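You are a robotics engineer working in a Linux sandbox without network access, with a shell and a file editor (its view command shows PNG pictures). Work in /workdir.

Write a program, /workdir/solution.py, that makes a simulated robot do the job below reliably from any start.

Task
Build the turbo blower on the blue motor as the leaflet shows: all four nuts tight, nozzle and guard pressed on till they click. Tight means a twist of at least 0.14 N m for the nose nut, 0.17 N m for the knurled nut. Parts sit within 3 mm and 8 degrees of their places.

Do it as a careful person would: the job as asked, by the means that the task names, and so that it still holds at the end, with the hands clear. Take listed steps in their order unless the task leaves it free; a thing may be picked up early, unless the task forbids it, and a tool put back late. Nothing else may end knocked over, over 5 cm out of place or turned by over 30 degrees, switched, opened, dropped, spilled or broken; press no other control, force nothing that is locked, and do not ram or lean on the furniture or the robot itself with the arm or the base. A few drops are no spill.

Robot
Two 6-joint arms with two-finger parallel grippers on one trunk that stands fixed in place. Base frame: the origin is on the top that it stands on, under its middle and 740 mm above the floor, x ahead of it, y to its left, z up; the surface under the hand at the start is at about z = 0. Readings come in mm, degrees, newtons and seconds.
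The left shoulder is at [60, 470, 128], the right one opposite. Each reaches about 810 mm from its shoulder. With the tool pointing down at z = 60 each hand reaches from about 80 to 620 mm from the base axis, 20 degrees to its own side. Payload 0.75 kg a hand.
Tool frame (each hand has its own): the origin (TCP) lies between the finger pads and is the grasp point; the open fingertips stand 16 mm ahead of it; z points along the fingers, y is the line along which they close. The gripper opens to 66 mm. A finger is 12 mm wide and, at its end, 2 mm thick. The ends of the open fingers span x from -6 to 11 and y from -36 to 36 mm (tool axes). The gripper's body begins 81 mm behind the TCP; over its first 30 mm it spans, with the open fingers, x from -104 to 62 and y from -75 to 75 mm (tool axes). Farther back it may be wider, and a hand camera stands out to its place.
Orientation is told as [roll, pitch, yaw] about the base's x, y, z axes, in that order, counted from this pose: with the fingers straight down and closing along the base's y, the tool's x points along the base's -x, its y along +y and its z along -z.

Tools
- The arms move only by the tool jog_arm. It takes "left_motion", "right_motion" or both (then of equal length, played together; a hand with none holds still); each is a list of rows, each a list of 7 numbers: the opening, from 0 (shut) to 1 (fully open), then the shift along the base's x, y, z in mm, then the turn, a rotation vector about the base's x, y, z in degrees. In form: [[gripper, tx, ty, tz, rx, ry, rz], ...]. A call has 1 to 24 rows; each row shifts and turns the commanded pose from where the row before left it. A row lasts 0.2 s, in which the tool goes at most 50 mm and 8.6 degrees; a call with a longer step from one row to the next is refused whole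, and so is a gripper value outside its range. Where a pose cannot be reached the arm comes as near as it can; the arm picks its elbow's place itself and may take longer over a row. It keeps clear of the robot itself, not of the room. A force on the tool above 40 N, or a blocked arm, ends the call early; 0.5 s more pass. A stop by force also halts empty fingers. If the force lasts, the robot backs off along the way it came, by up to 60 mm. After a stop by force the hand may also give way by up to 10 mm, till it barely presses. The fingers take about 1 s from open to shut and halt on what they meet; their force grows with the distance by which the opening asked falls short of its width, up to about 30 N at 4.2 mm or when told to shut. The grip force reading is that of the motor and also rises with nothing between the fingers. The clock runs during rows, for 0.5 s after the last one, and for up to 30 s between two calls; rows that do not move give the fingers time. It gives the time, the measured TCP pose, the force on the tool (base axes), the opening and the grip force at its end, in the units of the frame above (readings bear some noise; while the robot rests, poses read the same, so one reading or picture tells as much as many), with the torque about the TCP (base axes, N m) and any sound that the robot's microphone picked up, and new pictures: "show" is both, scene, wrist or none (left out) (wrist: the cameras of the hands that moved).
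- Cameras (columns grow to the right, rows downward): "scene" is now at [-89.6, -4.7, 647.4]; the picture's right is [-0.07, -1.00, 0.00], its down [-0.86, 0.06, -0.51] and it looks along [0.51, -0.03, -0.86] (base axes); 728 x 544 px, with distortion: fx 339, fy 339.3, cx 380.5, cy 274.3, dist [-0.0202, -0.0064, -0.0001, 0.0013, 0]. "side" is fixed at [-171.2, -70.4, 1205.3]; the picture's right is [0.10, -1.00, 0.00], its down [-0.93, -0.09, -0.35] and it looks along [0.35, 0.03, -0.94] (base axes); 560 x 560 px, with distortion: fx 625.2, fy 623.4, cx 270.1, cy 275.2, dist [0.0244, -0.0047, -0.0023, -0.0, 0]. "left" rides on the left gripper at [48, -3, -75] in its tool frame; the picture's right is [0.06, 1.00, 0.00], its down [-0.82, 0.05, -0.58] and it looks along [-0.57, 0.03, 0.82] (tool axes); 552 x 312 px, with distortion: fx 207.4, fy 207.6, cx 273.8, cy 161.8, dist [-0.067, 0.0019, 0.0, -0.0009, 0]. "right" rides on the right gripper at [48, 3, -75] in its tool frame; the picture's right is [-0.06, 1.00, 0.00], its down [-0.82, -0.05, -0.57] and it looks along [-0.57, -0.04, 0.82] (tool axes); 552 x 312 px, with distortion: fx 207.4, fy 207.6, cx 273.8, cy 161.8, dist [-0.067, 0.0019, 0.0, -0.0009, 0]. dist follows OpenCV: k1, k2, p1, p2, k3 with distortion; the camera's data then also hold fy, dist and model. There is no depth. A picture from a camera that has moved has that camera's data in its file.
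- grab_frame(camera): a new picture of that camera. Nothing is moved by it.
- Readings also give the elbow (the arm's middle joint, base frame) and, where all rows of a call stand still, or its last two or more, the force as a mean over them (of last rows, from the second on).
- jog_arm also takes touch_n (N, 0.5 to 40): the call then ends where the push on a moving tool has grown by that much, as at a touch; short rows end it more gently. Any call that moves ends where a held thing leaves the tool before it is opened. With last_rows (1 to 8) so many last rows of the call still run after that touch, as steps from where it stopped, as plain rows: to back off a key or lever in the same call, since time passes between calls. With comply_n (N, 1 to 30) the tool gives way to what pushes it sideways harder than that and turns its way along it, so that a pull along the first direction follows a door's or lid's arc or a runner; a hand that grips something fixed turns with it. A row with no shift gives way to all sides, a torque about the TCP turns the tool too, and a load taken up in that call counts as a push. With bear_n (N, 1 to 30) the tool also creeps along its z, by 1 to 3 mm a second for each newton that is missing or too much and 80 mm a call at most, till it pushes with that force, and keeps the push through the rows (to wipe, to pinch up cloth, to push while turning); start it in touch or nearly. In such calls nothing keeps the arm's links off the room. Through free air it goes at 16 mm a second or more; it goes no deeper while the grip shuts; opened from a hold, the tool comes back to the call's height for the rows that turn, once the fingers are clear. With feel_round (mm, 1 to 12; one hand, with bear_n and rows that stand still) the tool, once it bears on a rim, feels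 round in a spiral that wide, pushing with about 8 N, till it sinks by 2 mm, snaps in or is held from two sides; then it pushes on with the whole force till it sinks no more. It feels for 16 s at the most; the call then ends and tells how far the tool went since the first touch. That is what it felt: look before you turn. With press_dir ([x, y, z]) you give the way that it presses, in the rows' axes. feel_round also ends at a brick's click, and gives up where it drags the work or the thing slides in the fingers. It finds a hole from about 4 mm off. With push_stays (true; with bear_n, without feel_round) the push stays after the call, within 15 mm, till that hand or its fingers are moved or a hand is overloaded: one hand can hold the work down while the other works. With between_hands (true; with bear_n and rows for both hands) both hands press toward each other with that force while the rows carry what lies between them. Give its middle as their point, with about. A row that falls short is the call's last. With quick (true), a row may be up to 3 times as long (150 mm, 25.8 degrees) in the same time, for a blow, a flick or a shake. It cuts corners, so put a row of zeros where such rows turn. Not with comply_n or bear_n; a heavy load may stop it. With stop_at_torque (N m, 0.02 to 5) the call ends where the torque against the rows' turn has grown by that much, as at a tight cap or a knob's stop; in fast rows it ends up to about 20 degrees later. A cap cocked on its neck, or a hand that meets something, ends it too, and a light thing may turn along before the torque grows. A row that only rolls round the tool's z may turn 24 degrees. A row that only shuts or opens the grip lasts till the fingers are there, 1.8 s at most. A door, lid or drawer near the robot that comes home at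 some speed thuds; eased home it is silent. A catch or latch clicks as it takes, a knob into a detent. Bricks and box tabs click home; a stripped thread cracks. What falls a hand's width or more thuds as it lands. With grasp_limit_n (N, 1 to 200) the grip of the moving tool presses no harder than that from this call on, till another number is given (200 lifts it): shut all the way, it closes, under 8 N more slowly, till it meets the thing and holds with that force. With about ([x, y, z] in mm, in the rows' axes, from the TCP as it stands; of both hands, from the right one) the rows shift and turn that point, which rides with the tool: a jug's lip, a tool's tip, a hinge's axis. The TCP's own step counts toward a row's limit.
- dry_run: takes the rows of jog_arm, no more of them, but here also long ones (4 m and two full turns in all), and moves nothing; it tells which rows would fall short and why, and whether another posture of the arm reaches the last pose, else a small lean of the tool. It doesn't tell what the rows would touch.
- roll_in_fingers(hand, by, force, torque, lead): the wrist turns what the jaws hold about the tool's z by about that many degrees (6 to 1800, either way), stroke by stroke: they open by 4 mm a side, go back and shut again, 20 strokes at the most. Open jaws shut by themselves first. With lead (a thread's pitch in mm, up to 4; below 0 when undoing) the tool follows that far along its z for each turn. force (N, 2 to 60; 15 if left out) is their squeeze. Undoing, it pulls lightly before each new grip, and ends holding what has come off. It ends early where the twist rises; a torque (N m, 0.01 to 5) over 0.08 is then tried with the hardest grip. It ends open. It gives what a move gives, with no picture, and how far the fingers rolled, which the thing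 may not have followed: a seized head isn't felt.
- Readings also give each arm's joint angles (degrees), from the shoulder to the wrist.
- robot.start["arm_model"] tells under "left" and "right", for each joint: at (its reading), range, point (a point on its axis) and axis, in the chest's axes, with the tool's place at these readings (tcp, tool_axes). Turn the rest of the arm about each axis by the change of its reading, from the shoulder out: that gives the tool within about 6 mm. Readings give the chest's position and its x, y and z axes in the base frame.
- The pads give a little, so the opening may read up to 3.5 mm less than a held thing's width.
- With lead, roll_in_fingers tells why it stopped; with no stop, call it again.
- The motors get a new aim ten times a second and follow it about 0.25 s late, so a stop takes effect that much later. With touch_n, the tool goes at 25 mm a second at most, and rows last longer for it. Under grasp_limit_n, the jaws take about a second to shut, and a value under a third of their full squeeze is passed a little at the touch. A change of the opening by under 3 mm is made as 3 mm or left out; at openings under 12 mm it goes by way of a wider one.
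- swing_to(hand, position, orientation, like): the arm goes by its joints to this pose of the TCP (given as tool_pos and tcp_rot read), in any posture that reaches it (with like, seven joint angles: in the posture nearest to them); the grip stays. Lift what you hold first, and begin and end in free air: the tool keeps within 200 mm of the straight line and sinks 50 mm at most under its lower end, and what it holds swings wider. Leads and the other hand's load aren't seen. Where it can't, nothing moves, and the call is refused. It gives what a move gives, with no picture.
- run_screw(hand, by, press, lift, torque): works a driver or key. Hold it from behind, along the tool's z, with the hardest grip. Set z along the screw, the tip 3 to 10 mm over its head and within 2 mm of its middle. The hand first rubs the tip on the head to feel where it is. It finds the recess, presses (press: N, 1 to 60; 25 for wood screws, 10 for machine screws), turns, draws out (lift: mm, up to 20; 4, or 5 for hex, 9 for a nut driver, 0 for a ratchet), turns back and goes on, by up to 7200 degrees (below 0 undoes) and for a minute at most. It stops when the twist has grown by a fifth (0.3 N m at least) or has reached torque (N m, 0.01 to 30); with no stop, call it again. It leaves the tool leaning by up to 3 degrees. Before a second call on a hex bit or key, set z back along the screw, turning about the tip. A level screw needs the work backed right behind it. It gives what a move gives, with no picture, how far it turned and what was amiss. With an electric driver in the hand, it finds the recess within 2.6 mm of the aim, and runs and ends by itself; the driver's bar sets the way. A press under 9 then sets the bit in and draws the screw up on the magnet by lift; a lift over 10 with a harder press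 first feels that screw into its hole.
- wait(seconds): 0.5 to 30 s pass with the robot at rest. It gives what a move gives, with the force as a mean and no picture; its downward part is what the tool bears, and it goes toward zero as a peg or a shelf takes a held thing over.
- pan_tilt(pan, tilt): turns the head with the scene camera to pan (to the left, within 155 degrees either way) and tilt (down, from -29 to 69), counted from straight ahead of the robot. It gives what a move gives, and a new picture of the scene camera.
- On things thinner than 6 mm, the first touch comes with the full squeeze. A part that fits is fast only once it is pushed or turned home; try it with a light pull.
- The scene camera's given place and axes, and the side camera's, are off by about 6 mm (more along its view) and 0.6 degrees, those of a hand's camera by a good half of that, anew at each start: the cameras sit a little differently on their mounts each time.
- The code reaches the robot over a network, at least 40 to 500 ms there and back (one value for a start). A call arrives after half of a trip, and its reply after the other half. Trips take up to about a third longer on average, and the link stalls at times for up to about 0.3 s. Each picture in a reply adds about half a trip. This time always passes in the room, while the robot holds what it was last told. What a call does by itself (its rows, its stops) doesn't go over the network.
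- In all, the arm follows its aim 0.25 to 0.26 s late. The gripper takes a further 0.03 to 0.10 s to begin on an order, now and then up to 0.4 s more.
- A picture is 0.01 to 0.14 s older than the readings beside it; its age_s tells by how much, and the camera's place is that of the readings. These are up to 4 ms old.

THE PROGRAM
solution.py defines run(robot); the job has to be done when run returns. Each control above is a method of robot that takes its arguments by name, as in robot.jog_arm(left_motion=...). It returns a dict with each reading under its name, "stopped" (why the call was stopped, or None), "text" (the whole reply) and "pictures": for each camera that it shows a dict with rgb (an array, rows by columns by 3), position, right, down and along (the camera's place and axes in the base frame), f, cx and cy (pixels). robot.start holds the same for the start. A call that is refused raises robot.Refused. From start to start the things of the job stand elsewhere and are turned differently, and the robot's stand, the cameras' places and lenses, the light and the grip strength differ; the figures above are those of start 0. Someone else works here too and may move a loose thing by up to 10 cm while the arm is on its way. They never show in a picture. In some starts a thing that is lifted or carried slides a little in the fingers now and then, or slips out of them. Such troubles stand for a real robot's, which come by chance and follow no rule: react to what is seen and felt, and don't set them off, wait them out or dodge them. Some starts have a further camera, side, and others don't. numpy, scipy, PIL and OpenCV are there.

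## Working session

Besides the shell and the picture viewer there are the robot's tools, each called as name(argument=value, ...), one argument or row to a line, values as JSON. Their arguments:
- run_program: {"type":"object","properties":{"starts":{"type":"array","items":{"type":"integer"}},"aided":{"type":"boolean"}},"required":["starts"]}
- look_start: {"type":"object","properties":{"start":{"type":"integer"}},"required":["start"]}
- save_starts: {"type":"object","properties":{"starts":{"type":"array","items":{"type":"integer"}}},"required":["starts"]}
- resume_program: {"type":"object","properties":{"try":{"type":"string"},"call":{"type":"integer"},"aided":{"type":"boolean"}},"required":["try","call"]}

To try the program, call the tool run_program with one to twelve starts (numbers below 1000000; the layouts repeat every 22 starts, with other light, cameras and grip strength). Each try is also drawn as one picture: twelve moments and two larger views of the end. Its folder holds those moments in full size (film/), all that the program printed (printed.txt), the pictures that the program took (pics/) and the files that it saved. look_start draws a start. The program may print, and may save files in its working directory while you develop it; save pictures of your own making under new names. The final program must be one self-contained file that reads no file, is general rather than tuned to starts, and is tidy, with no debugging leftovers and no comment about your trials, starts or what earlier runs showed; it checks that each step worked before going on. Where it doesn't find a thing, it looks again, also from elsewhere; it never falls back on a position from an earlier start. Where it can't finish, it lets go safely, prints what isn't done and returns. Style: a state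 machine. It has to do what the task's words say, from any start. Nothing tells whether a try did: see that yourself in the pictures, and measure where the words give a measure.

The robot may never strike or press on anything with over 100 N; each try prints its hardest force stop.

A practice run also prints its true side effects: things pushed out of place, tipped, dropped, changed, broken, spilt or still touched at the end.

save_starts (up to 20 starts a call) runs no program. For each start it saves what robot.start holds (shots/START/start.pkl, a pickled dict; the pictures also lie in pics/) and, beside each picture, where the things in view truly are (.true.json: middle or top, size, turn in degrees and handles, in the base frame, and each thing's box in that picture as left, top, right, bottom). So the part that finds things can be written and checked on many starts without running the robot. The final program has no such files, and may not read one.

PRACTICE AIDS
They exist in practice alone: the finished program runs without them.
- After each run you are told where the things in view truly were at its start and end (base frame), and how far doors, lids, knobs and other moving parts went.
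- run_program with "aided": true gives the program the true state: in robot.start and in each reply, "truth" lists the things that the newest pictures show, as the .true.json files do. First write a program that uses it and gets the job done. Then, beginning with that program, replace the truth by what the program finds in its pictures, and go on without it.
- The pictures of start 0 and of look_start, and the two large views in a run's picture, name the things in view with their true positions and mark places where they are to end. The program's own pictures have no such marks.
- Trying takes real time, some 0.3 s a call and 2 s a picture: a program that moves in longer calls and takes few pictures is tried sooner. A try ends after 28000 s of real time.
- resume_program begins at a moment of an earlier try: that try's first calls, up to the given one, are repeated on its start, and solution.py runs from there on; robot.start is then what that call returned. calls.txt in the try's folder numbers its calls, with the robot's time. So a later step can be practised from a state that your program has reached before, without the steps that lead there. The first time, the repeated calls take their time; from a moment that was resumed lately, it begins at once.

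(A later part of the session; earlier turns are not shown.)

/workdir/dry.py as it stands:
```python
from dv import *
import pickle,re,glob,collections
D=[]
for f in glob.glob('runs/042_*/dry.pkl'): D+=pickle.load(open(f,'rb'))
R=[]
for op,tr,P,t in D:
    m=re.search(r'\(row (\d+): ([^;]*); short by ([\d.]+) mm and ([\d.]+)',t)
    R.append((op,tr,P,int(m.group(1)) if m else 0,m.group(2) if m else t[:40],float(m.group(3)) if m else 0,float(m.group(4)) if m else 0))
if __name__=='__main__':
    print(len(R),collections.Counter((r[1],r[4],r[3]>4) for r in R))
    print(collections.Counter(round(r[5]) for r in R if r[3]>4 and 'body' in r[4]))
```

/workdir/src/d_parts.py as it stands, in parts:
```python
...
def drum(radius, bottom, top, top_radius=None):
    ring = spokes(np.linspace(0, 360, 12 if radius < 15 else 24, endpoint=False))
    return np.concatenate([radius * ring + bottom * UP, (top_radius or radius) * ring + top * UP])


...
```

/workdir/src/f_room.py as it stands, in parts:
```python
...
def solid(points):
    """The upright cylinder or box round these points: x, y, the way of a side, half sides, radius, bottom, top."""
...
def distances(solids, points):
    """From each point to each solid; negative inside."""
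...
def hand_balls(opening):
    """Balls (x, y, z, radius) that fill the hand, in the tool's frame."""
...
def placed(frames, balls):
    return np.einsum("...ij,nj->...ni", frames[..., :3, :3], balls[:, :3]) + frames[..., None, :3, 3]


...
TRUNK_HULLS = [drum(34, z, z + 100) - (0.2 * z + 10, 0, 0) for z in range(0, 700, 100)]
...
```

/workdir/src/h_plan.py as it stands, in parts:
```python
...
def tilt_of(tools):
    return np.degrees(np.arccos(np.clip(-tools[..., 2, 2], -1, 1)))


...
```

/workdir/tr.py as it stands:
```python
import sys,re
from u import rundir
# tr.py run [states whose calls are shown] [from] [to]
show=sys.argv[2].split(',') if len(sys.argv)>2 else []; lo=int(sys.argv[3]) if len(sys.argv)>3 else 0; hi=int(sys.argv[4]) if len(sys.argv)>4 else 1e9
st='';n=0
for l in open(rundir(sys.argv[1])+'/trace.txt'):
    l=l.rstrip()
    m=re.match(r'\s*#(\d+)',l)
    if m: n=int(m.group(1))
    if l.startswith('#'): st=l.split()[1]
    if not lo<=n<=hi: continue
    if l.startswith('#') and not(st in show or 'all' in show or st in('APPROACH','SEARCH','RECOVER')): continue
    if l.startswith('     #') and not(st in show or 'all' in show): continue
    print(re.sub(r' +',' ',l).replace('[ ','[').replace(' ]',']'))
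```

```bash
cd /workdir && sed -n 288,306p src/m_build.py; cat src/f_room.py
```

```text
        """Bring the part over its seat, or over a free spot from which it can be taken in a better way."""
        choice = self.choice = self.planner(self.thing).put(self.arm, self.hold, self.width, self.misses < 2)
        outside = shift(z=18) @ choice.part if choice.seat is None else choice.part @ self.step.lead_in
        if self.check_hold(self.go(self.arm, shift(z=7) @ outside @ inv(self.hold), look=True)) > 6:
            return State.CARRY
        choice.tool = choice.part @ inv(self.hold)
        return State.SET_DOWN if choice.seat is None else State.SLOT if self.thing.kind is VANE else State.INSERT

    def set_down(self):
        arm, choice = self.arm, self.choice
        foot = self.hold[:3, 3]
        arm.slide(shift(z=4) @ choice.tool, 8)
        arm.settle(shift(z=4) @ choice.tool, foot, 2.0, 1.0)
        arm.slide(shift(z=-2) @ choice.tool, 2)
        arm.grip(opening_for(self.width))
        self.thing.pose = shift(*(carry(arm.tool, foot) - choice.part[:3, 3]) * (1, 1, 0)) @ choice.part
        self.thing.moves += 1
        self.hold = None
        arm.slide(arm.aimed @ shift(z=-BACK_OFF), 8)
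# ---------------------------------------------------------------- the room and the ways through it

def solid(points):
    """The upright cylinder or box round these points: x, y, the way of a side, half sides, radius, bottom, top."""
    flat = points[:, :2].astype(np.float32)
    middle, sides, angle = cv2.minAreaRect(flat)
    centre, radius = cv2.minEnclosingCircle(flat)
    heights = points[:, 2].min(), points[:, 2].max()
    if np.pi * radius ** 2 < sides[0] * sides[1]:
        return [*centre, 1, 0, 0, 0, radius, *heights]
    return [*middle, *spokes(angle)[:2], sides[0] / 2, sides[1] / 2, 0, *heights]


def distances(solids, points):
    """From each point to each solid; negative inside."""
    x, y, cos, sin, half_x, half_y, radius, bottom, top = solids.T.astype(np.float32)
    points = points.astype(np.float32)[..., None]
    dx, dy = points[..., 0, :] - x, points[..., 1, :] - y
    a, b = np.abs(dx * cos + dy * sin) - half_x, np.abs(dy * cos - dx * sin) - half_y
    flat = np.hypot(np.maximum(a, 0), np.maximum(b, 0)) + np.minimum(np.maximum(a, b), 0) - radius
    rise = np.maximum(bottom - points[..., 2, :], points[..., 2, :] - top)
    return np.hypot(np.maximum(flat, 0), np.maximum(rise, 0)) + np.minimum(np.maximum(flat, rise), 0)


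def clash(thing, other):
    """Whether two things would fill the same place, so that only one of them can be real."""
    return any(distances(np.array([solid(hull) for hull in a.hulls]), b.middle).min() < 0
               for a, b in ((thing, other), (other, thing)))


def hand_balls(opening):
    """Balls (x, y, z, radius) that fill the hand, in the tool's frame."""
    finger = [((0, 3.5, 7), 1.2, 14.5, 1.6), ((-2, 3, 8), 3.3, 8, 2.7), ((-3.5, 7), 5.8, 0, 4.4), ((-6, 7), 8.5, -10, 6.3),
              ((-11, 7), 12, -22, 8.5), ((-16, 9), 15.5, -36, 10), ((-19, 0, 17), 17, -50, 11.5), ((-12, 8), 17, -64, 12)]
    balls = [(x, side * (opening / 2 + y), z, radius) for xs, y, z, radius in finger for x in xs for side in (-1, 1)]
    balls += [(x, y, -87, 17) for x in (-13, 13) for y in (-62, -41, -20, 0, 20, 41, 62)]
    balls += [(48, 0, -79, 12), (33, 0, -82, 6), (-88, -10, -110, 25), (-88, 10, -110, 25), (-50, 0, -118, 14),
              (0, 0, -120, 35), (0, 0, -160, 38), (0, 0, -200, 38)]
    return np.array(balls, float)


def load_balls(kind, hold):
    """Points all over a held part, as balls without a radius."""
    points = np.concatenate([np.concatenate([hull, hull[::2] - (hull[::2] - hull.mean(0)) * (0.55, 0.55, 0)])
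                             for hull in kind.hulls])
    return np.c_[carry(hold, points), np.zeros(len(points))]


def placed(frames, balls):
    return np.einsum("...ij,nj->...ni", frames[..., :3, :3], balls[:, :3]) + frames[..., None, :3, 3]


def gaps(solids, frames, balls):
    """For each pose of these balls, the least room that they have; the fingers' ends may come close to the bench."""
    centres = placed(frames, balls)
    gap = (centres[..., 2] - balls[:, 3] + 7 * (balls[:, 3] < 5)).min(-1)
    if centres.size and len(solids):
        low, high = centres.reshape(-1, 3).min(0), centres.reshape(-1, 3).max(0)
        near = solids[distances(solids, (low + high) / 2) < norm(high - low) / 2 + 50]
        if len(near):
            gap = np.minimum(gap, (distances(near, centres).min(-1) - balls[:, 3]).min(-1))
    return gap


TRUNK_HULLS = [drum(34, z, z + 100) - (0.2 * z + 10, 0, 0) for z in range(0, 700, 100)]
ROBOT_HULLS = [drum(56, 0, 30), *TRUNK_HULLS[:2]] + [
    hull + (*shoulder[:2], 0) for shoulder in SHOULDERS.values()
    for hull in (drum(110, 0, 22), drum(68, 0, 170), block((-200, 0), (-62, 62), (0, 80)))]
MOTOR_HULLS = [drum(PLATE_RADIUS + 0.5, -13, 0), drum(64, -PLATE_HEIGHT, -13),
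               block((-86, 86), (-86, 86), (-PLATE_HEIGHT, 12 - PLATE_HEIGHT))]
SPIKE_HULLS = [drum(4, 0, SHAFT_TOP)] + [carry(stud, drum(4.5, 0, STUD_TOP)) for stud in STUDS]


RACK_HULL = block((-23, 23), (-126, 126), (0, 10))
LEAFLET_HULL = np.concatenate([block((x,), (-214, 214), (z,)) for x, z in ((0, 0), (134, 270), (196, 0))])
LEAFLET_STAIRS = [block((134 * low / 270, 196), (-214, 214), (0, low + 30)) for low in range(0, 270, 30)]


class Room:
    """What is known to stand on the bench."""

    def __init__(self):
        self.motor = self.rack = self.leaflet = None
        self.loose, self.built = [], []

    def screens(self):
        """What hides the bench and has no loose part in front of it."""
        return ([carry(self.motor, MOTOR_HULLS[0]), carry(self.leaflet, LEAFLET_HULL)]
                + [hull for thing in self.built for hull in thing.hulls])

    def fixtures(self):
        return ROBOT_HULLS + [carry(self.motor, hull) for hull in MOTOR_HULLS + SPIKE_HULLS] + [carry(self.rack, RACK_HULL)]

    def solids(self, without=None):
        hulls = self.fixtures() + TRUNK_HULLS[2:] + [carry(self.leaflet, hull) for hull in LEAFLET_STAIRS]
        hulls += self.all_hulls(without)
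        if without and without.level:
            hulls[len(ROBOT_HULLS)] -= 7 * UP  # the fingers' ends may come close to the plate for a part that lies on it
        return np.array([solid(hull) for hull in hulls])

    def all_hulls(self, without=None):
        return [hull for thing in self.loose + self.built if thing is not without for hull in thing.hulls]


def sight_gaps(solids, points, eyes):
    """How widely the lines of sight from points to eyes pass the solids."""
    ways = eyes - points
    lengths = np.minimum(np.array([12, 26, 42, 60, 80, 105, 135]), norm(ways)[..., None])
    return distances(solids, points[..., None, :] + unit(ways)[..., None, :] * lengths[..., None]).min((-1, -2))


class Blocked(Exception):
    """There is no way to do what was planned."""


def raised(arm, joints, level, aside=(0, 0)):
    """The same posture with the tool at this level or above, drawn in if the arm would be stretched."""
    tool = arm.tool_at(joints)
    if tool[2, 3] >= level and not any(aside):
        return joints
    tool = shift(*aside, max(level - tool[2, 3], 0)) @ tool
    wrist = tool[:3, 3] - HAND * tool[:3, 2] - SHOULDERS[arm.side]
    excess = norm(wrist[:2]) - np.sqrt(max(595 ** 2 - wrist[2] ** 2, 1))
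    return np.clip(arm.solve(shift(*-max(excess, 0) * unit(wrist[:2])) @ tool), JOINT_LOW, JOINT_HIGH)


def spaced(arm, corners, pace):
    """Joint angles along straight lines through the corners, one set to a row, starting and ending gently."""
    fine = np.concatenate([np.linspace(a, b, 24) for a, b in zip(corners, corners[1:])])
    tools = arm.tool_at(fine)
    turns = np.degrees(Rotation.from_matrix(tools[1:, :3, :3] @ np.swapaxes(tools[:-1, :3, :3], 1, 2)).magnitude())
    steps = np.maximum(norm(np.diff(tools[:, :3, 3], axis=0)), np.maximum(5.4 * turns, 4 * np.abs(np.diff(fine, axis=0)).max(1)))
    way = np.r_[0, np.cumsum(steps + 1e-6)]
    marks = [0.0]
    while marks[-1] < way[-1]:
        marks.append(marks[-1] + min(pace, 14 + 0.8 * marks[-1], 8 + 0.4 * (way[-1] - marks[-1])))
    return np.stack([np.interp(np.array(marks) * way[-1] / marks[-1], way, angles) for angles in fine.T], 1)


def ways(arm, start, goal):
    """The corners of ways between two postures: up, across and down at rising levels, and then roundabout ones."""
    for level in (0, 70, 110, 150, 190, 230, 270, 320):
        yield [start, raised(arm, start, level), raised(arm, goal, level), goal]
    random = np.random.default_rng(0)
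    for spread in np.linspace(25, 90, 50):
        level, aside = random.uniform(160, 320), random.normal(0, spread, (2, 2)) * random.choice((0, 1, 1), (2, 1))
        yield [start, raised(arm, start, level, aside[0]), raised(arm, goal, level, aside[1]), goal]


def route(arm, solids, goal, balls, opening, margin, pace):
    """The first way to these joint angles that keeps the margin, or near its ends as much of it as there is."""
    best, most = None, -np.inf
    for number, corners in enumerate(ways(arm, arm.goal - arm.trim, goal)):
        path = spaced(arm, corners, 12)
        elbow, wrist, tools = chain(arm.side, path + arm.offsets)
        forearm = elbow + (wrist - elbow) * np.linspace(0.1, 0.9, 5)[:, None, None]
        gap = np.min([gaps(solids, tools, balls), distances(solids, forearm).min((0, 2)) - 42,
                      base_gap(arm.side, path, opening)], 0)
        from_ends = [norm(tools[:, :3, 3] - tools[end, :3, 3]) for end in (0, -1)]
        needed = np.minimum(margin, np.minimum(gap[0] + 0.1 * from_ends[0], gap[-1] + 0.1 * from_ends[1]) - 3)
        spare = (gap - needed).min()
        if spare > most and (spare >= 0 or gap.min() > min(gap[0], gap[-1], 6) - 2):
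            best, most = corners, spare
        if most >= (0 if number < 7 else -5):
            break
    if best is None:
        raise Blocked("no clear way for the %s arm" % arm.side)
    return spaced(arm, best, pace)[1:]
```

```bash
cd /workdir && cat exp_dry.py; cat dry2.py; cat dry6.py; cat build.py; cat devtail.py
```

```text
class Dev(Builder):
    def stop(s): return False
    def one(s):
        import pickle,time,re
        arm=s.arms[0]; S=SHOULDERS['left']
        for a in s.arms:
            a.fix_aim(); a.follow(spaced(a,[a.joints,a.solve(PARKED[a.side])],40)[1:],rest=2)
        rnd=np.random.default_rng(int(abs(s.robot.start['left_tool_pos'][0]*10))); out=[]
        for k in range(CFG.get('n',3)):
            if k%100==0:
                op=[66,20,35,0][(k//100)%4]; arm.grip(op)
            trunk=k%4==3
            while True:
                yaw=rnd.uniform(-180,180); z=rnd.choice([17,17,25,40,70,100,150])
                if trunk:
                    R=ry(rnd.uniform(-35,35))@rx(rnd.uniform(-40,20))@rz(yaw)@DOWN
                    p=np.array([rnd.uniform(170,230),rnd.uniform(-150,120),z]); d=np.array([-1,0,0.])
                else:
                    a=rnd.uniform(-95,70); R=rz(a)@ry(rnd.uniform(-25,45))@rx(rnd.uniform(-25,25))@rz(yaw)@DOWN
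                    p=np.array((*(S[:2]+270*spokes(a)[:2]),z)); d=-spokes(a)
                far=pose(R,p)
                if np.isfinite(arm.strain(far)) and gaps([],far,hand_balls(66))>0: break
            j=np.linspace(arm.joints,arm.solve(far),5)[1:]
            poses=list(arm.tool_at(j))+[shift(*d*8*i)@far for i in range(1,21)]
            cur=arm.aim; rows=[]
            for P in poses:
                rows.append(arm.row(np.r_[P[:3,3]-cur[:3,3],turn_vector(P[:3,:3]@cur[:3,:3].T)])); cur=P
            try: r=s.robot._r.dry_run(left_motion=rows)
            except s.robot.Refused as e: print('refused',e); continue
            out.append((arm.opening,trunk,np.array(poses),r['text']))
        pickle.dump(out,open('dry.pkl','wb'))
        return State.DONE
from dry import *
np.set_printoptions(precision=0,suppress=True,linewidth=200)
S=SHOULDERS['left']
B=[]
for op,tr,P,row,why,sh,an in R:
    if row>4 and 'body' in why:
        d=unit(P[-1,:3,3]-P[-2,:3,3]); B.append((op,tr,shift(*-d*(sh-3))@P[row-1]))
if __name__=='__main__':
  base=[b for b in B if not b[1]]
  T=np.array([b[2] for b in base]); ops=np.array([b[0] for b in base])
  ims=[np.full((480,400,3),255,np.uint8) for _ in range(6)]
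  for im,t in zip(ims,'tips fingers rail cam d405 wrist'.split()):
    for r in range(40,240,20): cv2.line(im,((r-40)*2,0),((r-40)*2,479),(220,220,220)); cv2.putText(im,str(r),((r-40)*2,12),0,.35,(0,0,0))
    for z in range(0,380,40): cv2.line(im,(0,int(470-z*1.2)),(399,int(470-z*1.2)),(220,220,220)); cv2.putText(im,str(z),(0,int(470-z*1.2)),0,.35,(0,0,0))
    cv2.putText(im,t,(300,40),0,.6,(0,0,0))
  for op,col in zip((66,20,35,0),((255,0,0),(0,160,0),(0,0,255),(0,0,0))):
    bl=hand_balls(op); C=placed(T[ops==op],bl); r=norm(C[...,:2]-S[:2])-bl[:,3]
    for im,sel in zip(ims,(bl[:,2]>-15,(bl[:,2]<=-15)&(bl[:,2]>-70),(bl[:,2]==-87),(bl[:,0]>30),(bl[:,0]<-40),(bl[:,2]<=-120))):
        rr=r[:,sel]; i=rr.argmin(1)
        for a,b in zip(rr.min(1),C[:,sel][np.arange(len(i)),i,2]): cv2.circle(im,(int((a-40)*2),int(470-b*1.2)),1,col,-1)
  save('a',grid(ims,3))
from dry2 import *
from scipy.optimize import least_squares as LS
np.set_printoptions(precision=1)
base=[b for b in B if not b[1]]
T=np.array([b[2] for b in base]); ops=np.array([b[0] for b in base])
rel=T[:,:3,3]-S*(1,1,0)
def parts(p,nb):
    Bd=p[:4*nb].reshape(-1,4); Bd=np.r_[Bd,Bd*(1,-1,1,1)]
    H=p[4*nb:].reshape(-1,4); H=np.r_[H,H*(1,-1,1,1)]; nh=len(H)//2
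    P=H[None,:,:3]+np.array([0,.5,0])*ops[:,None,None]*np.r_[np.arange(nh)<3,-1.*(np.arange(nh)<3)][None,:,None]
    W=np.einsum('nij,nkj->nki',T[:,:3,:3],P)+rel[:,None]
    return norm(W[:,:,None]-Bd[None,None,:,:3])-H[None,:,None,3]-Bd[None,None,:,3]
H0=np.array([(1,0,7,17),(-2,1,-37,34),(-3,0,-67,47),(-4,60,-100,25),(60,4,-100,14),(-90,15,-125,20)]).ravel()
for B0 in ([(30,30,45,75),(-30,30,45,75)],[(50,35,30,55),(0,60,30,55),(0,0,60,80)],[(40,40,40,65),(-40,40,40,65),(0,0,70,70)]):
    nb=len(B0); p0=np.r_[np.ravel(B0),H0]
    f=lambda p:np.r_[parts(p,nb).min((1,2)),0.03*(p-p0)]
    r=LS(f,p0,loss='soft_l1',f_scale=2,max_nfev=60); E=parts(r.x,nb); e=E.min((1,2))
    print(np.c_[r.x[:4*nb].reshape(-1,4),np.bincount(E.min(1).argmin(1)%nb,minlength=nb)]); print(np.c_[r.x[4*nb:].reshape(-1,4),np.bincount(E.min(2).argmin(1)%6,minlength=6)]); print(np.percentile(e,[0,1,5,25,50,75,95,99,100]))
import sys,glob,json,os
# usage: build.py final | build.py [k=v ...]
src='\n\n'.join(open(f).read().strip('\n')+'\n' for f in sorted(glob.glob('/workdir/src/*.py')))
if sys.argv[1:]==['final']: open('/workdir/solution.py','w').write(src); sys.exit()
cfg={}
for a in sys.argv[1:]:
    k,v=a.split('=',1); cfg[k]=int(v) if v.lstrip('-').isdigit() else v
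if 'from' in cfg:
    from u import rundir
    n,call=cfg['from'].split(':'); d=rundir(n); f=sorted(glob.glob(d+'/ck_%04d_*.pkl'%int(call)),key=os.path.getmtime)[0 if cfg.get('first',1) else -1]; cfg['ckpt']=f; cfg['call']=int(call); print(f)
parts=[src]+[open('/workdir/'+f).read() for f in('devlog.py','devtruth.py')]+['CFG=%r\n'%cfg,open('/workdir/'+cfg.get('exp','devexp')+'.py').read(),open('/workdir/devtail.py').read()]
open('/workdir/solution.py','w').write('\n'.join(parts)); compile('\n'.join(parts),'solution.py','exec')
import pickle, traceback, io, os, time
np.set_printoptions(precision=1,suppress=True,linewidth=200)
_G=globals()
def _named():
    d={}
    for k,v in list(_G.items()):
        if isinstance(v,type) and v.__module__==_G.get('__name__') or isinstance(v,Kind): d[id(v)]=('g',k)
    for i,s in enumerate(STEPS):
        d.setdefault(id(s),('s',i))
        for j,x in enumerate(s.seats): d.setdefault(id(x),('seat',(i,j)))
    for s in State: d[id(s)]=('e',s.name)
    return d
class _P(pickle.Pickler):
    def persistent_id(s,o):
        if o is s.robot: return ('r',0)
        if isinstance(o,np.ndarray) and o.ndim==3 and o.size>1e5: return ('none',0)
        return s.names.get(id(o))
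class _U(pickle.Unpickler):
    def persistent_load(s,p):
        return {'g':lambda:_G[p[1]],'s':lambda:STEPS[p[1]],'seat':lambda:STEPS[p[1][0]].seats[p[1][1]],'e':lambda:State[p[1]],'r':lambda:s.robot,'none':lambda:None}[p[0]]()
def dump_state(b,f):
    import gzip
    with gzip.open(f,'wb',1) as h: p=_P(h); p.robot=b.robot; p.names=_named(); p.dump({k:v for k,v in b.__dict__.items() if not callable(v) or k=='robot'})
def load_state(b,f):
    import gzip
    with gzip.open(f,'rb') as h: u=_U(h); u.robot=b.robot; b.__dict__.update(u.load())
LOG=None
_view_init=View.__init__
def _vi(s,p): _view_init(s,p); s.pic={k:v for k,v in p.items() if k!='rgb'}
View.__init__=_vi
def _true(kind,at,gate=60):
    T=[x for x in LOG.truth if TRUE_NAMES.get(x['name']) is kind and norm(np.array(x['centre'][:2])-at[:2])<gate]
    if not T: return ''
    x=min(T,key=lambda x:norm(np.array(x['centre'])-at)); return 'TRUE c%s z%s yaw %.0f tilt %.0f'%(np.array(x['centre']),np.array(x['foot_top_z']),x['yaw'],x['tilt'])
_depth=[0]
def _logged_fit(name):
    f=_G[name]
    def g(view,*a,**k):
        _depth[0]+=1
        try: r=f(view,*a,**k)
        finally: _depth[0]-=1
        if _depth[0] or not LOG: return r
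        if name=='examine': kind,fit=r; ref=a[1].pose
        else: kind,fit=a[0],r; ref=view.tool@a[1] if name=='in_hand' else a[1]
        LOG.note('fit',fn=name,kind=kind.name,pic=view.pic,cam=view.pose,tool=getattr(view,'tool',None),pose=fit.pose,share=fit.share,count=fit.count,ref=ref,covered=np.packbits(view.covered),truth=LOG.truth,both=[(x.pose,x.share) for x in getattr(fit,'both',())])
        both=getattr(fit,'both',None); mid=carry(fit.pose,kind.middle)
        print('   %s %s share %.2f n %d seen %.2f'%(name,kind.name,fit.share,fit.count,fit.seen),untwist(inv(ref)@fit.pose),'near %.2f far %.2f %s'%(both[0].share,both[1].share,untwist(inv(ref)@both[1].pose)) if both else '','at',mid,_true(kind,mid))
        return r
    _G[name]=g
for _n in ('sharpen','in_hand','examine','on_motor'): _logged_fit(_n)
_stock=take_stock
def take_stock(room,view,level=0.0):
    before=list(room.loose); r=_stock(room,view,level); sh=lambda t:'%s%s%s'%(t.kind.name.split()[-1],'' if t.upright else '~',t.middle[:2].round().astype(int))
    d=['+'+sh(t) for t in room.loose if t not in before]+['-'+sh(t) for t in before if t not in room.loose]
    if d: print('   stock',view.pic.get('file'),*d)
    return r
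_send=Arm.send
def _s(arm,rows,look=False,**o):
    try: return _send(arm,rows,look,**o)
    finally:
        b=BUILDER; extra=''
        if b.hold is not None and b.arm is arm and b.choice is not None and b.choice.part is not None and b.state.name not in('GRASP',): extra='rel %s'%untwist(inv(b.choice.part)@arm.tool@b.hold)
        elif b.state.name=='GRASP': extra='rel %s'%untwist(inv(b.choice.tool)@arm.tool)
        elif b.state.name=='PRESS': extra='tips %s tilt %.0f'%(carry(inv(b.choice.part)@arm.tool,(3.5,0,16)),tilt_of(arm.tool))
        elif b.state.name=='TIGHTEN': extra='tips %s tw %.2f rolled %.0f'%(carry(inv(b.choice.part)@arm.tool,(1,0,14)),arm.twist,arm.rolled)
        else: extra='at %s'%arm.tool[:3,3].round()
        r=arm.reply
        print('     #%d %s rows %d w %.1f gf %.0f F %s %s %s %s'%(LOG.n,arm.side[0],len(rows),arm.width,r[arm.side+'_grip_force'],np.round(r[arm.side+'_contact_force']),extra,o or '',(r['stopped'] or '').replace('; the commanded pose is now the measured one','')[:150]),r.get('heard') or '',r.get('the %s tool went since the first touch'%arm.side,''))
Arm.send=_s
def run(robot):
    global LOG,BUILDER
    import sys
    out=sys.stdout; sys.stdout=open('trace.txt','w',buffering=1)
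    LOG=robot=Logged(robot); b=BUILDER=Dev.__new__(Dev); troubles=[]
    if CFG.get('ckpt'):
        b.robot=robot; load_state(b,CFG['ckpt']); robot.n=CFG['call']
        for a in b.arms: a.read(robot.start)
    else: b.__init__(robot)
    try:
        while b.state is not State.DONE:
            dump_state(b,'ck_%04d_%s.pkl'%(robot.n,b.state.name))
            print('#%d %s %s left %d cpu %.0f'%(robot.n,b.state.name,b.step.kind.name if b.steps else '',len(b.steps),time.process_time()))
            if b.stop(): break
            n=b.setbacks; b.state=b.one() if hasattr(b,'one') else b.advance()
            if b.setbacks>n: print('!!',b.trouble); troubles.append('#%d %s'%(robot.n,b.trouble[:40]))
    except Exception:
        traceback.print_exc(file=sys.stdout); traceback.print_exc(limit=-2,file=out)
    sys.stdout=out; print('end',b.state.name,'left',len(b.steps),'built',len(b.room.built),'calls',robot.n,troubles[:5],len(troubles))
```

```bash
cd /workdir && cat dry.py; cat src/h_plan.py
```

```text
from dv import *
import pickle,re,glob,collections
D=[]
for f in glob.glob('runs/042_*/dry.pkl'): D+=pickle.load(open(f,'rb'))
R=[]
for op,tr,P,t in D:
    m=re.search(r'\(row (\d+): ([^;]*); short by ([\d.]+) mm and ([\d.]+)',t)
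    R.append((op,tr,P,int(m.group(1)) if m else 0,m.group(2) if m else t[:40],float(m.group(3)) if m else 0,float(m.group(4)) if m else 0))
if __name__=='__main__':
    print(len(R),collections.Counter((r[1],r[4],r[3]>4) for r in R))
    print(collections.Counter(round(r[5]) for r in R if r[3]>4 and 'body' in r[4]))
# ---------------------------------------------------------------- the leaflet's steps, and how to hold each part

def tipped(back, height, tilt, yaw=0.0, aside=0.0):
    """A vane's pose in its slot's frame: its thin end drawn back from the slot's, at this height and tipped down."""
    return shift(back - 15, aside, height) @ pose(rz(yaw) @ ry(-tilt)) @ shift(15)


class Step:
    """One part to fit. seats: its poses on the motor, of which any free one will do. It first meets the motor `entry` mm
    above its seat, and left to itself it `stays` so far above it. A nut is then turned till it has the twist `needed`;
    for a part that is pressed home, `pressing` is the fingers' opening and the height on the part where they end."""

    def __init__(self, kind, seats, entry, stays=0.0, needed=0.0, pressing=None, clicks=False):
        self.kind, self.seats, self.entry, self.stays = kind, seats, entry, stays
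        self.needed, self.pressing, self.clicks = needed, pressing, clicks
        self.lead_in = tipped(11, entry + 5, 8) if kind is VANE else shift(z=entry + 5)


def on_shaft(kind, height, **options):
    return Step(kind, [shift(z=height)], SHAFT_TOP - height, **options)


NUT_SEAT, NOZZLE_SEAT, GUARD_SEAT = CASING_SEAT + np.array([LUG_TOP, INLET_TOP - 10.3, INLET_TOP + 19])
STEPS = ([on_shaft(BEARING, -34.5, stays=7, pressing=(17.5, 22)), on_shaft(COLLAR, -12.5)]
         + [Step(VANE, [slot @ shift(z=-SLOT_DEPTH) for slot in SLOTS], SLOT_DEPTH, pressing=(1, VANE.height))] * 7
         + [on_shaft(IMPELLER, SHAFT_STEP), on_shaft(SLEEVE, 48), on_shaft(NOSE_NUT, 62.8, stays=6, needed=0.14),
            on_shaft(CASING, CASING_SEAT)]
         + [Step(KNURLED_NUT, [stud @ shift(z=NUT_SEAT) for stud in STUDS], STUD_TOP - NUT_SEAT, stays=7.5, needed=0.17)] * 3
         + [Step(NOZZLE, [shift(z=NOZZLE_SEAT)], 9, stays=1, pressing=(40, 27), clicks=True),
            Step(GUARD, [shift(z=GUARD_SEAT)], 7, stays=2, pressing=(5, 23.6), clicks=True)])
BACK_OFF = 55.0
TURNS = np.array([pose(rz(angle)) for angle in range(0, 360, 15)])


class Grips:
    """The ways to hold a kind of part, as the tool's poses in its frame. The tool comes from one of its sides,
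    slanting about the line along which the fingers close, and in a tight place also rolled."""

    def __init__(self, kind):
        nut = kind in (NOSE_NUT, KNURLED_NUT)
        sides = [a + b for a in range(0, 360, 90) for b in (-20, 0, 20)] if kind is VANE else range(0, 360, 15)
        steepest = 140 if len(kind.rests) > 1 else 50
        slants = sorted([*range(-steepest, steepest + 1, 10), -5, 5])
        rolls = (-24, -12, 0, 12, 24) if kind.width < 40 else (0,)
        self.side, self.slant, self.roll = np.reshape(np.meshgrid(sides, slants, rolls), (3, -1))
        askew = np.abs(wrap(4 * self.side) / 4) * (kind is VANE)
        self.lengthwise = (kind is VANE) & (np.abs(np.sin(np.radians(self.side))) > 0.7)
        self.widths = np.where(self.lengthwise, 30, kind.width + askew / 5)
        self.plain = (self.roll == 0) & (askew == 0)
        self.fitting = self.plain & ~self.lengthwise & (np.abs(self.slant) <= (10 if nut or kind in (NOZZLE, GUARD) else 40))
        self.risk = (self.roll / 12) ** 2 + askew / 10 * (1 + 3 * self.lengthwise) + self.lengthwise
        if kind is CASING:  # the studs' lugs must show beside the fingers
            self.risk += 3 * (np.abs(wrap(self.side[:, None] + 180 - STUD_ANGLES)).min(1) < 28)
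        wide = kind.points[norm(kind.points[:, :2]) > self.widths.max() / 2 + 3]
        shelf = SLOT_DEPTH + 3.5 if kind is VANE else wide[:, 2].max() + 3.5 if len(wide) else -9
        dip = 5 * np.abs(np.sin(np.radians(self.slant))) + kind.width / 2 * np.abs(np.sin(np.radians(self.roll)))
        self.tools = np.tile(np.eye(4), (len(self.side), 1, 1))
        self.tools[:, :3, :3] = about(2, self.side) @ about(1, self.slant) @ about(0, self.roll) @ DOWN
        self.tools[:, 0, 3] = 5 * (kind is VANE) * ~self.lengthwise  # by its thick end, which is the last to go into a slot
        self.tools[:, 2, 3] = np.maximum(kind.tips + 2, shelf + dip)
        self.risk[self.tools[:, 2, 3] > kind.height - 2] = np.inf
        self.tools = self.tools @ shift(0 if nut else -3, 0, -14)


GRIPS = {kind: Grips(kind) for kind in KINDS}


def opening_for(width):
    return min(width + 12, FULL_OPENING)


def tilt_of(tools):
    return np.degrees(np.arccos(np.clip(-tools[..., 2, 2], -1, 1)))


def remoteness(tools, other):
    """How far poses are from another, a degree counting as a millimetre."""
    cosine = ((tools[..., :3, :3] * other[:3, :3]).sum((-1, -2)) - 1) / 2
    return norm(tools[..., :3, 3] - other[:3, 3]) + np.degrees(np.arccos(np.clip(cosine, -1, 1)))


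def tightness(gap):
    return np.where(gap > 0.8, 4 * np.clip(1 - gap / 9, 0, 1) ** 2, np.inf)


def kept_above(tools, width, level):
    """The same poses, raised as far as needed to keep the fingertips' corners just over a level."""
    corners = block((-1.6, 8.5), (-width / 2 - 1, width / 2 + 1), (16,))
    tools = tools.copy()
    tools[..., 2, 3] += np.maximum(level + 0.2 - placed(tools, corners)[..., 2].min(-1), 0)
    return tools


def reach_costs(arm, solids, tools, opening, outside=None):
    """How awkward it is to work in each of these poses and to come straight from a pose outside; infinite if impossible."""
    outside = tools @ shift(z=-BACK_OFF) if outside is None else outside
    costs = np.where(tilt_of(tools) < 62, (tilt_of(tools) / 35) ** 2, np.inf)
    away = lambda share: (tools + share * (outside - tools))[np.isfinite(costs)]
    for share, weight in ((0, 1), (1, 0.5)):
        if np.isfinite(costs).any():
            costs[np.isfinite(costs)] += weight * arm.strain(away(share), opening)
    gap = np.min([gaps(solids, away(share), hand_balls(opening)) for share in (0, 0.15, 0.35, 0.6, 1)], 0)
    costs[np.isfinite(costs)] += tightness(gap)
    return costs


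def stances(kind, frame):
    """The poses that describe a part as it lies: a reversible one may count either end as its top."""
    return [stance for stance in (frame, frame @ kind.flip) if stance[2, 2] > -0.7] if kind.reversible else [frame]


def squared(kind, hold):
    """The pose in the fingers of a part that has turned till it lies flat against their pads."""
    across = hold[1, :3]
    flat = unit(across * (1, 1, 0)) if kind is not VANE else np.sign(across) * (np.abs(across) == np.abs(across).max())
    axis = hold[:3, :3] @ unit(np.cross(flat, across))
    return shift(*FINGERTIPS) @ pose(turn(axis * angle_between(flat, across))) @ shift(*-FINGERTIPS) @ hold


class Choice:
    """An arm, its tool's pose and the part's pose that goes with it."""

    def __init__(self, cost=np.inf, arm=None, tool=None, part=None, width=0.0, seat=None):
        self.cost, self.arm, self.tool, self.part, self.width, self.seat = cost, arm, tool, part, width, seat

    def __lt__(self, other):
        return self.cost < other.cost


def presser(arms, solids, spot, opening):
    """The arm and the tool's pose in which the fingers' ends best push straight down on a spot, and that point of them."""
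    choices = []
    for arm, slant in itertools.product(arms, range(-12, 13, 3)):
        tip = np.array([3.5 - np.clip(slant, -4, 4), 0, 16])
        tools = shift(*spot) @ TURNS @ pose(ry(slant) @ DOWN) @ shift(*-tip)
        cramped = np.clip(7 - gaps(solids, shift(z=3) @ tools, hand_balls(opening)), 0, 7) / 2
        costs = (arm.strain(tools) + arm.strain(shift(z=20) @ tools) / 4 + remoteness(tools, arm.tool) / 1000
                 + cramped + (slant / 8) ** 2 + norm(spot - SHOULDERS[arm.side]) / 80)
        choices.append((Choice(costs.min(), arm, tools[costs.argmin()]), tip))
    return min(choices, key=lambda entry: entry[0])


class Planner:
    """Chooses how to take a loose part, and where to put it: into a seat, or onto the bench to be taken anew."""

    def __init__(self, arms, room, step, seats, thing):
        self.arms, self.step, self.kind, self.thing = arms, step, step.kind, thing
        self.solids = room.solids(without=thing)
        self.seats = [(seat, room.motor @ seat) for seat in seats]
        self.grips = grips = GRIPS[self.kind]
        self.fitting = {arm: np.full(len(grips.tools), np.inf) for arm in arms}
        for arm, fitting in self.fitting.items():
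            fitting[grips.fitting] = np.min([self.seat_costs(arm, frame, grips.tools[grips.fitting])
                                             for _, frame in self.seats], 0)
            for slant in set(grips.slant) if self.kind.round else ():
                fitting[grips.fitting & (grips.slant == slant)] = fitting[grips.slant == slant].min()
        self.detour = min(fitting.min() for fitting in self.fitting.values()) + 2 + 2 * thing.moves

    def seat_costs(self, arm, parts, tools):
        """parts: poses of the seated part; tools: poses of the tool in the part's frame."""
        lift = max(0, 9 - self.kind.tips - self.step.seats[0][2, 3])
        return 2 * reach_costs(arm, self.solids, shift(z=lift) @ parts @ tools, self.kind.width + 3,
                               shift(z=7) @ parts @ self.step.lead_in @ tools)

    def grip(self, frame, level, plain):
        grips, choices = self.grips, [Choice()]
        standing = (tilt_of(grips.tools) / 35) ** 2 + tightness(gaps([], grips.tools, hand_balls(30)))
        standing = np.where(tilt_of(grips.tools) < 62, standing, 9).clip(0, 9)
        for arm, stance, width in itertools.product(self.arms, stances(self.kind, frame), set(grips.widths)):
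            tools = stance @ grips.tools
            even = np.abs(tools[:, 2, 1]) < np.sin(np.radians(np.abs(grips.roll) + 9))
            these = np.flatnonzero((grips.widths == width) & even & (grips.plain if plain else ~grips.plain))
            tools = kept_above(tools[these], width, level)
            costs = (reach_costs(arm, self.solids, tools, opening_for(width))
                     + (grips.risk + np.minimum(self.fitting[arm], self.detour + standing))[these])
            if self.kind is VANE and stance[2, 2] < 0.7:
                costs += (tilt_of(tools) / 22) ** 2  # slanted fingertips get little of its thin end
            tools, costs = tools[np.isfinite(costs)], costs[np.isfinite(costs)]
            if len(costs):
                costs += self.drawbacks(arm, tools, carry(stance, self.kind.middle))
                choices.append(Choice(costs.min(), arm, tools[costs.argmin()], stance, width))
        return min(choices)

    def drawbacks(self, arm, tools, middle):
        """For each grip: that the part is out of sight on the way in, that the hand is elsewhere, that it has failed."""
        outside = tools @ shift(z=-BACK_OFF)
        unseen = sight_gaps(self.solids, middle, (outside @ arm.mount)[:, :3, 3]) < min(self.kind.radius / 2, 6)
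        elsewhere = np.minimum(remoteness(outside, arm.aimed) / 60, 0.7)
        failed = sum(remoteness(tools, tool) < 25 for tool in self.thing.failed_grips)
        return 2.5 * unseen + elsewhere + 1.5 * failed

    def take(self):
        thing = self.thing
        choice = self.grip(thing.pose, thing.level, True)
        if choice.cost < self.detour + 1 or thing.flat:
            return choice
        return min(choice, self.grip(thing.pose, thing.level, False))

    def shove(self):
        """The shut fingers' pose behind the part, and the part's pose at a better place to which they can push it."""
        thing, points = self.thing, np.concatenate(self.thing.hulls)
        moves = (spokes(range(0, 360, 15)) * np.reshape((30, 55), (2, 1, 1))).reshape(-1, 3)
        room = distances(self.solids, points + np.linspace(0, 1, 6)[:, None, None, None] * moves[:, None]).min((2, 3))
        moves = moves[room[1:].min(0) > np.minimum(room[0] - 1, 2)]
        room = distances(self.solids, thing.middle + moves[:, None] + np.outer((0, 35, 70), UP)).min((1, 2))
        moves, room = (values[np.argsort(-room)[:20]] for values in (moves, np.minimum(room, 60)))
        costs = [min(self.grip(shift(*move) @ thing.pose, thing.level, True).cost, self.detour + 16) for move in moves] - room / 12
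        choices = [Choice()]
        for i in np.argsort(costs):
            if costs[i] < min(choices).cost:
                choices += [self.pusher(arm, moves[i], costs[i]) for arm in self.arms]
        return min(choices)

    def pusher(self, arm, move, cost):
        """The best way for one arm to push the part so far with the very ends of its fingers."""
        thing, balls, way = self.thing, hand_balls(0), unit(move)
        own = np.array([solid(hull) for hull in thing.hulls])
        tools = shift(*thing.middle[:2], thing.level - 20) @ leaning(np.random.default_rng(thing.moves), 700, 180, 45)
        tools = kept_above(tools @ shift(*-FINGERTIPS), 2, thing.level + 1.5)
        tools = tools[arm.strain(tools, 0) < 4]
        if not len(tools):
            return Choice()
        backs = np.arange(0, self.kind.radius + 25, 2.0)
        clear = [(distances(own, placed(tools, balls) - back * way).min(-1) - balls[:, 3]).min(-1) > 5 for back in backs]
        backs = backs[np.argmax(clear, 0)]
        tools[:, :3, 3] -= backs[:, None] * way
        costs = (cost + (backs - backs.min()) / 3 + 3 * (thing.flat and thing.pose[:3, 0] @ way > 0.5)
                 + reach_costs(arm, np.concatenate([self.solids, own]), tools, 0)
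                 + reach_costs(arm, self.solids, shift(*move + 5 * way) @ tools, 0)
                 + tightness(gaps(self.solids, shift(*move / 2) @ tools, balls)))
        return Choice(costs.min(), arm, tools[costs.argmin()], shift(*move) @ thing.pose)

    def into_seat(self, arm, hold):
        choices = [Choice()]
        slant = tilt_of(inv(hold))
        lengthwise = self.kind is VANE and abs(hold[1, 0]) > 0.5
        if slant < (14 if self.step.needed or self.step.clicks else 46) and not lengthwise:
            for seat, frame in self.seats:
                parts = frame @ (TURNS if self.kind.round else TURNS[:1])
                costs = self.seat_costs(arm, parts, inv(hold))
                choices.append(Choice(costs.min(), arm, parts[costs.argmin()] @ inv(hold), parts[costs.argmin()], seat=seat))
        return min(choices)

    def free_spots(self, arm):
        """Places on the bench with room for the part and the fingers, well apart, the most handy first."""
        spots = grid_of(450, 15) + (300, 0, 0)
        spots = spots[(spots[:, 0] > 60) & (spots[:, 0] < 460)]
        room = distances(self.solids, spots[:, None] + np.outer((5, 40, 75), UP)).min((1, 2)) - self.kind.radius
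        spots, room = spots[room > 12], room[room > 12]
        far = {other: norm(spots[:, :2] - SHOULDERS[other.side][:2]) for other in self.arms}
        stretch = {other: np.clip((d - 430) / 110, 0, None) ** 2 + np.clip((280 - d) / 60, 0, None) ** 2
                   for other, d in far.items()}
        worry = (stretch[arm] + np.min([stretch[other] + min(self.fitting[other].min(), 20) for other in self.arms], 0)
                 + 4 * np.clip(1 - room / 80, 0, 1) ** 2 + norm(spots - arm.tool[:3, 3]) / 600)
        chosen = []
        for spot in spots[np.argsort(worry)]:
            if all(norm(spot - other) > 45 for other in chosen):
                chosen.append(spot)
                yield spot

    def onto_bench(self, arm, hold, width):
        choices = [Choice()]
        for number, spot in enumerate(self.free_spots(arm)):
            for rest in self.kind.rests[:2]:
                parts = shift(*spot) @ TURNS @ self.kind.resting(rest)
                if self.kind.round and rest is not UPRIGHT:
                    parts = parts @ pose(rz(bearing_of(-hold[1, :2]) + 90))
                    parts = np.concatenate([parts, parts @ pose(rz(180))])
                elif rest is not UPRIGHT:
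                    parts = np.concatenate([parts, parts @ self.kind.flip])
                tools = parts @ inv(hold)
                costs = reach_costs(arm, self.solids, tools, opening_for(width))
                for i in np.argsort(costs)[:1 if self.kind.round and rest is UPRIGHT else 6]:
                    if np.isfinite(costs[i]):
                        choices.append(Choice(costs[i] + self.grip(parts[i], 0, True).cost, arm, tools[i], parts[i]))
                if np.isfinite(min(choices).cost):
                    break
            if number >= (2 if np.isfinite(min(choices).cost) else 12):
                break
        return min(choices)

    def anyhow(self, arm, hold, width):
        """With the hand straight down, let a part that sits badly in it come to rest on the bench as it may."""
        for spot in self.free_spots(arm):
            tools = kept_above(shift(*spot) @ TURNS @ self.kind.resting(DOWN @ hold[:3, :3]) @ inv(hold), width, 1)
            costs = reach_costs(arm, self.solids, tools, opening_for(width))
            if np.isfinite(costs).any():
                return Choice(costs.min(), arm, tools[costs.argmin()], tools[costs.argmin()] @ hold)
        raise Blocked("there is no place for the %s" % self.kind.name)

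    def put(self, arm, hold, width, seating):
        choice = self.into_seat(arm, hold) if seating else Choice()
        if choice.cost > self.detour + 0.5:
            aside = self.onto_bench(arm, hold, width)
            aside.cost += 2 + 2 * self.thing.moves
            choice = min(choice, aside)
        return choice if choice.arm else self.anyhow(arm, hold, width)
```

```bash
cd /workdir && cat > dry7.py <<'EOF'
from dry2 import *
tr=[b for b in B if b[1]]
print(len(tr), collections.Counter((r[1],r[4],r[3]>4) for r in R if r[1]))
T=np.array([b[2] for b in tr]); ops=np.array([b[0] for b in tr])
sol=np.array([solid(h) for h in [drum(56,0,30)]+TRUNK_HULLS])
g=np.array([ (distances(sol,placed(t,hand_balls(o))).min(-1)-hand_balls(o)[:,3]).min() for t,o in zip(T,ops)])
print(np.percentile(g,[0,5,25,50,75,95,100]))
for t,o,x in list(zip(T,ops,g))[:40]:
    bl=hand_balls(o); d=distances(sol,placed(t,bl)).min(-1)-bl[:,3]; i=d.argmin()
    print(o,t[:3,3].round(),'tilt %.0f'%tilt_of(t),'gap %.0f'%x,bl[i],placed(t,bl)[i].round())
EOF
python dry7.py; python tr.py 47_47 all 615 640 | cut -c1-260
```

```text
214 Counter({(True, "the arm would meet the robot's body", True): 214, (True, 'every row is in reach', False): 178, (True, 'joint 6 at its end (1 is at the shoulder)', True): 7, (True, "the arm would meet the robot's body", False): 1})
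[-32. -20. -10.  -2.   3.  10.  41.]
66 [ 74. -35.  17.] tilt 18 gap -1 [  7. -45. -22.   8.] [ 29. -56.  28.]
66 [ 83. -54.  40.] tilt 41 gap 10 [ 17. -50. -50.  12.] [ 41. -21.  89.]
66 [ 93. -87.  25.] tilt 9 gap -0 [ -88.   10. -110.   25.] [ 30.  -9. 124.]
66 [  55. -102.   17.] tilt 40 gap 4 [  7. -45. -22.   8.] [ 34. -59.  34.]
66 [ 20. 100.  70.] tilt 20 gap -16 [ 13. -62. -87.  17.] [-24.  34. 142.]
66 [ 93.  96. 100.] tilt 15 gap -14 [ -88.   10. -110.   25.] [  4.  29. 187.]
66 [ 83. -62.  17.] tilt 9 gap 8 [ 48.   0. -79.  12.] [ 40. -22.  88.]
66 [ 86. -12.  40.] tilt 21 gap -0 [ -2. -36.   8.   3.] [58. 10. 31.]
66 [94. 66. 40.] tilt 26 gap -8 [ -88.  -10. -110.   25.] [ 19.  15. 148.]
66 [102.  22.  70.] tilt 43 gap -15 [ -88.  -10. -110.   25.] [ 14.  -4. 177.]
66 [143. -20.  17.] tilt 35 gap 7 [-19.  50. -50.  12.] [ 72. -10.  36.]
66 [90. 61. 17.] tilt 22 gap 3 [  7. -45. -22.   8.] [62. 22. 35.]
66 [96.  1. 17.] tilt 18 gap -1 [ 13.  62. -87.  17.] [ 36.  19. 104.]
20 [112. -30.  40.] tilt 31 gap 0 [-13. -62. -87.  17.] [ 38.   2. 111.]
20 [123. 113.  40.] tilt 35 gap -0 [ -88.  -10. -110.   25.] [48.  5. 93.]
20 [75. 50. 17.] tilt 10 gap 5 [ 48.   0. -79.  12.] [41.  4. 89.]
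20 [58. 41. 17.] tilt 18 gap -2 [ 8. 13.  8.  3.] [42. 37. 11.]
20 [65. 30. 25.] tilt 40 gap -3 [ -4. -16.   0.   4.] [49. 30. 27.]
20 [ 104. -135.   40.] tilt 30 gap 24 [ -88.  -10. -110.   25.] [-15. -83.  95.]
20 [110.  52. 100.] tilt 23 gap -19 [ -88.  -10. -110.   25.] [  7. -17. 167.]
20 [  28. -106.   40.] tilt 35 gap 2 [ 13.  62. -87.  17.] [ 39. -20. 104.]
20 [113.   0.  40.] tilt 21 gap -2 [-13. -62. -87.  17.] [ 33.   5. 112.]
20 [140. -13.  40.] tilt 38 gap 7 [-13. -62. -87.  17.] [46. 13. 85.]
20 [38. 44. 70.] tilt 25 gap -21 [ -88.   10. -110.   25.] [  3.  13. 203.]
20 [ 89. -74.  70.] tilt 34 gap -9 [   0.    0. -160.   38.] [ 33.  -5. 203.]
35 [65. 54. 70.] tilt 14 gap -8 [-13.  62. -87.  17.] [  6.  24. 155.]
35 [35. 52. 17.] tilt 41 gap -12 [  7. -19.  14.   2.] [36. 28. 13.]
35 [ 64. -26.  25.] tilt 25 gap -3 [ 48.   0. -79.  12.] [ 30.  16. 100.]
35 [54. 76. 17.] tilt 20 gap 3 [  7. -30. -22.   8.] [43. 47. 38.]
35 [97. 32. 40.] tilt 20 gap -8 [ -88.   10. -110.   25.] [ 20.  -9. 151.]
35 [  90. -147.   70.] tilt 29 gap 36 [-13. -62. -87.  17.] [ 29. -73. 120.]
35 [65. 20. 25.] tilt 5 gap -3 [ 48.   0. -79.  12.] [ 28.   3. 108.]
35 [53. 20. 70.] tilt 19 gap 7 [  7.  30. -22.   8.] [29. 30. 97.]
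35 [ 60. -60. 100.] tilt 40 gap -7 [ 13.  62. -87.  17.] [  4.  27. 131.]
35 [112. -77. 150.] tilt 24 gap -8 [ -88.   10. -110.   25.] [ -4. -30. 216.]
35 [ 65. -63.  17.] tilt 8 gap 3 [  7.  30. -22.   8.] [ 58. -32.  37.]
35 [ 95. -68.  17.] tilt 25 gap 9 [   0.    0. -200.   38.] [ 51.   4. 198.]
35 [  79. -112.  150.] tilt 36 gap -14 [   0.    0. -200.   38.] [-20. -47. 311.]
0 [94. 42. 17.] tilt 12 gap -5 [ 13. -62. -87.  17.] [36. -1. 97.]
0 [  64. -149.   70.] tilt 36 gap 3 [   0.    0. -200.   38.] [  8. -47. 232.]
 #615 r rows 6 w 36.0 gf 0 F [-2. -3. 6.] rel [1.6 0.7 -15. 0.1 0.2 0.1]
 sharpen knurled nut share 0.77 n 73 seen 1.00 [0.3 -1.4 -1.1 -4.4 -0. -0.] at [181.7 -192.9 10.8] TRUE c[180. -197. 12.] z[-2. 26.] yaw -177 tilt 90
 #616 r rows 2 w 36.0 gf 0 F [-7. -8. 5.] rel [-0.2 -0.5 -13.4 -0.2 0.3 0.1]
 #617 r rows 4 w 36.0 gf 0 F [-6. -8. 7.] rel [-0.5 -0.5 1.4 0. 0.6 -0.2]
 #618 r rows 3 w 23.1 gf 27 F [-6. -6. 5.] rel [-1.2 -0.4 2.2 0.1 0.5 -0.2]
 #619 r rows 2 w 23.1 gf 28 F [-2. -0. -11.] rel [-5. -0.4 -1.1 0.2 0.4 -0.3]
 #620 r rows 8 w 23.1 gf 27 F [-2. 1. -11.] rel [-4.6 1.1 -51.9 0. 0.2 -0.1]
 in_hand knurled nut share 0.56 n 50 seen 1.00 [-0.3 -0. 0.6 -2.7 0.2 2.2] near 0.56 far 0.74 [-0.1 0. 3.2 -2.4 -3.6 1.8] at [193.2 -231.8 48.3] TRUE c[191. -234. 49.] z[35. 62.] yaw -165 tilt 90
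 in_hand knurled nut share 0.68 n 62 seen 1.00 [-0.2 0.1 0.6 -0.8 0.1 0.7] near 0.68 far 0.73 [0. -0.2 2.6 -1.3 -3.6 0.6] at [192.9 -231.8 48.2] TRUE c[191. -234. 49.] z[35. 62.] yaw -165 tilt 90
 in_hand knurled nut share 0.68 n 62 seen 1.00 [-0.2 0.1 0.6 -0.8 0.1 0.7] near 0.68 far 0.73 [0. -0.2 2.6 -1.3 -3.6 0.6] at [192.9 -231.8 48.2] TRUE c[191. -234. 49.] z[35. 62.] yaw -165 tilt 90
#620 CARRY knurled nut left 3 cpu 97
 #622 r rows 29 w 22.8 gf 27 F [-1. 3. 5.] rel [-0.3 0.8 25.8 0.1 -0.1 -0.]
 in_hand knurled nut share 0.61 n 56 seen 1.00 [0.3 -0.3 0.2 -0.2 0.1 0.2] near 0.61 far 0.79 [2.1 -0.3 -0.6 -0.2 -5.6 -0.5] at [134.5 -45.6 34.6] TRUE c[131. -47. 36.] z[27. 46.] yaw -49 tilt 1
#622 SET_DOWN knurled nut left 3 cpu 98
 #623 r rows 4 w 22.8 gf 27 F [-2. 3. 4.] rel [-1.1 1.4 4.8 0.2 0.4 0.2]
 #624 r rows 4 w 22.8 gf 27 F [-2. 3. 5.] rel [-0.8 0.6 -1.1 0.3 0.1 -0.1]
 #625 r rows 3 w 36.0 gf 0 F [-2. 0. 5.] rel [-1.3 0.8 -2.4 0.3 0.2 0.1]
 #626 r rows 8 w 36.0 gf 0 F [0. 9. -4.] at [126. -52. 16.]
!! out of reach
#626 RECOVER knurled nut left 3 cpu 98
!! it found no way there; nothing moved
#626 RECOVER knurled nut left 3 cpu 98
!! it found no way there; nothing moved
#626 RECOVER knurled nut left 3 cpu 98
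!! it found no way there; nothing moved
#626 RECOVER knurled nut left 3 cpu 98
!! it found no way there; nothing moved
#626 RECOVER knurled nut left 3 cpu 98
!! it found no way there; nothing moved
#626 RECOVER knurled nut left 3 cpu 98
!! it found no way there; nothing moved
#626 GIVE_UP knurled nut left 3 cpu 98
Not finished (it found no way there; nothing moved). Not fitted: 1 knurled nut, 1 nozzle, 1 guard.
!! it found no way there; nothing moved
#626 FINISH knurled nut left 3 cpu 98
!! it found no way there; nothing moved
#626 FINISH knurled nut left 3 cpu 98
!! it found no way there; nothing moved
#626 FINISH knurled nut left 3 cpu 98
!! it found no way there; nothing moved
```

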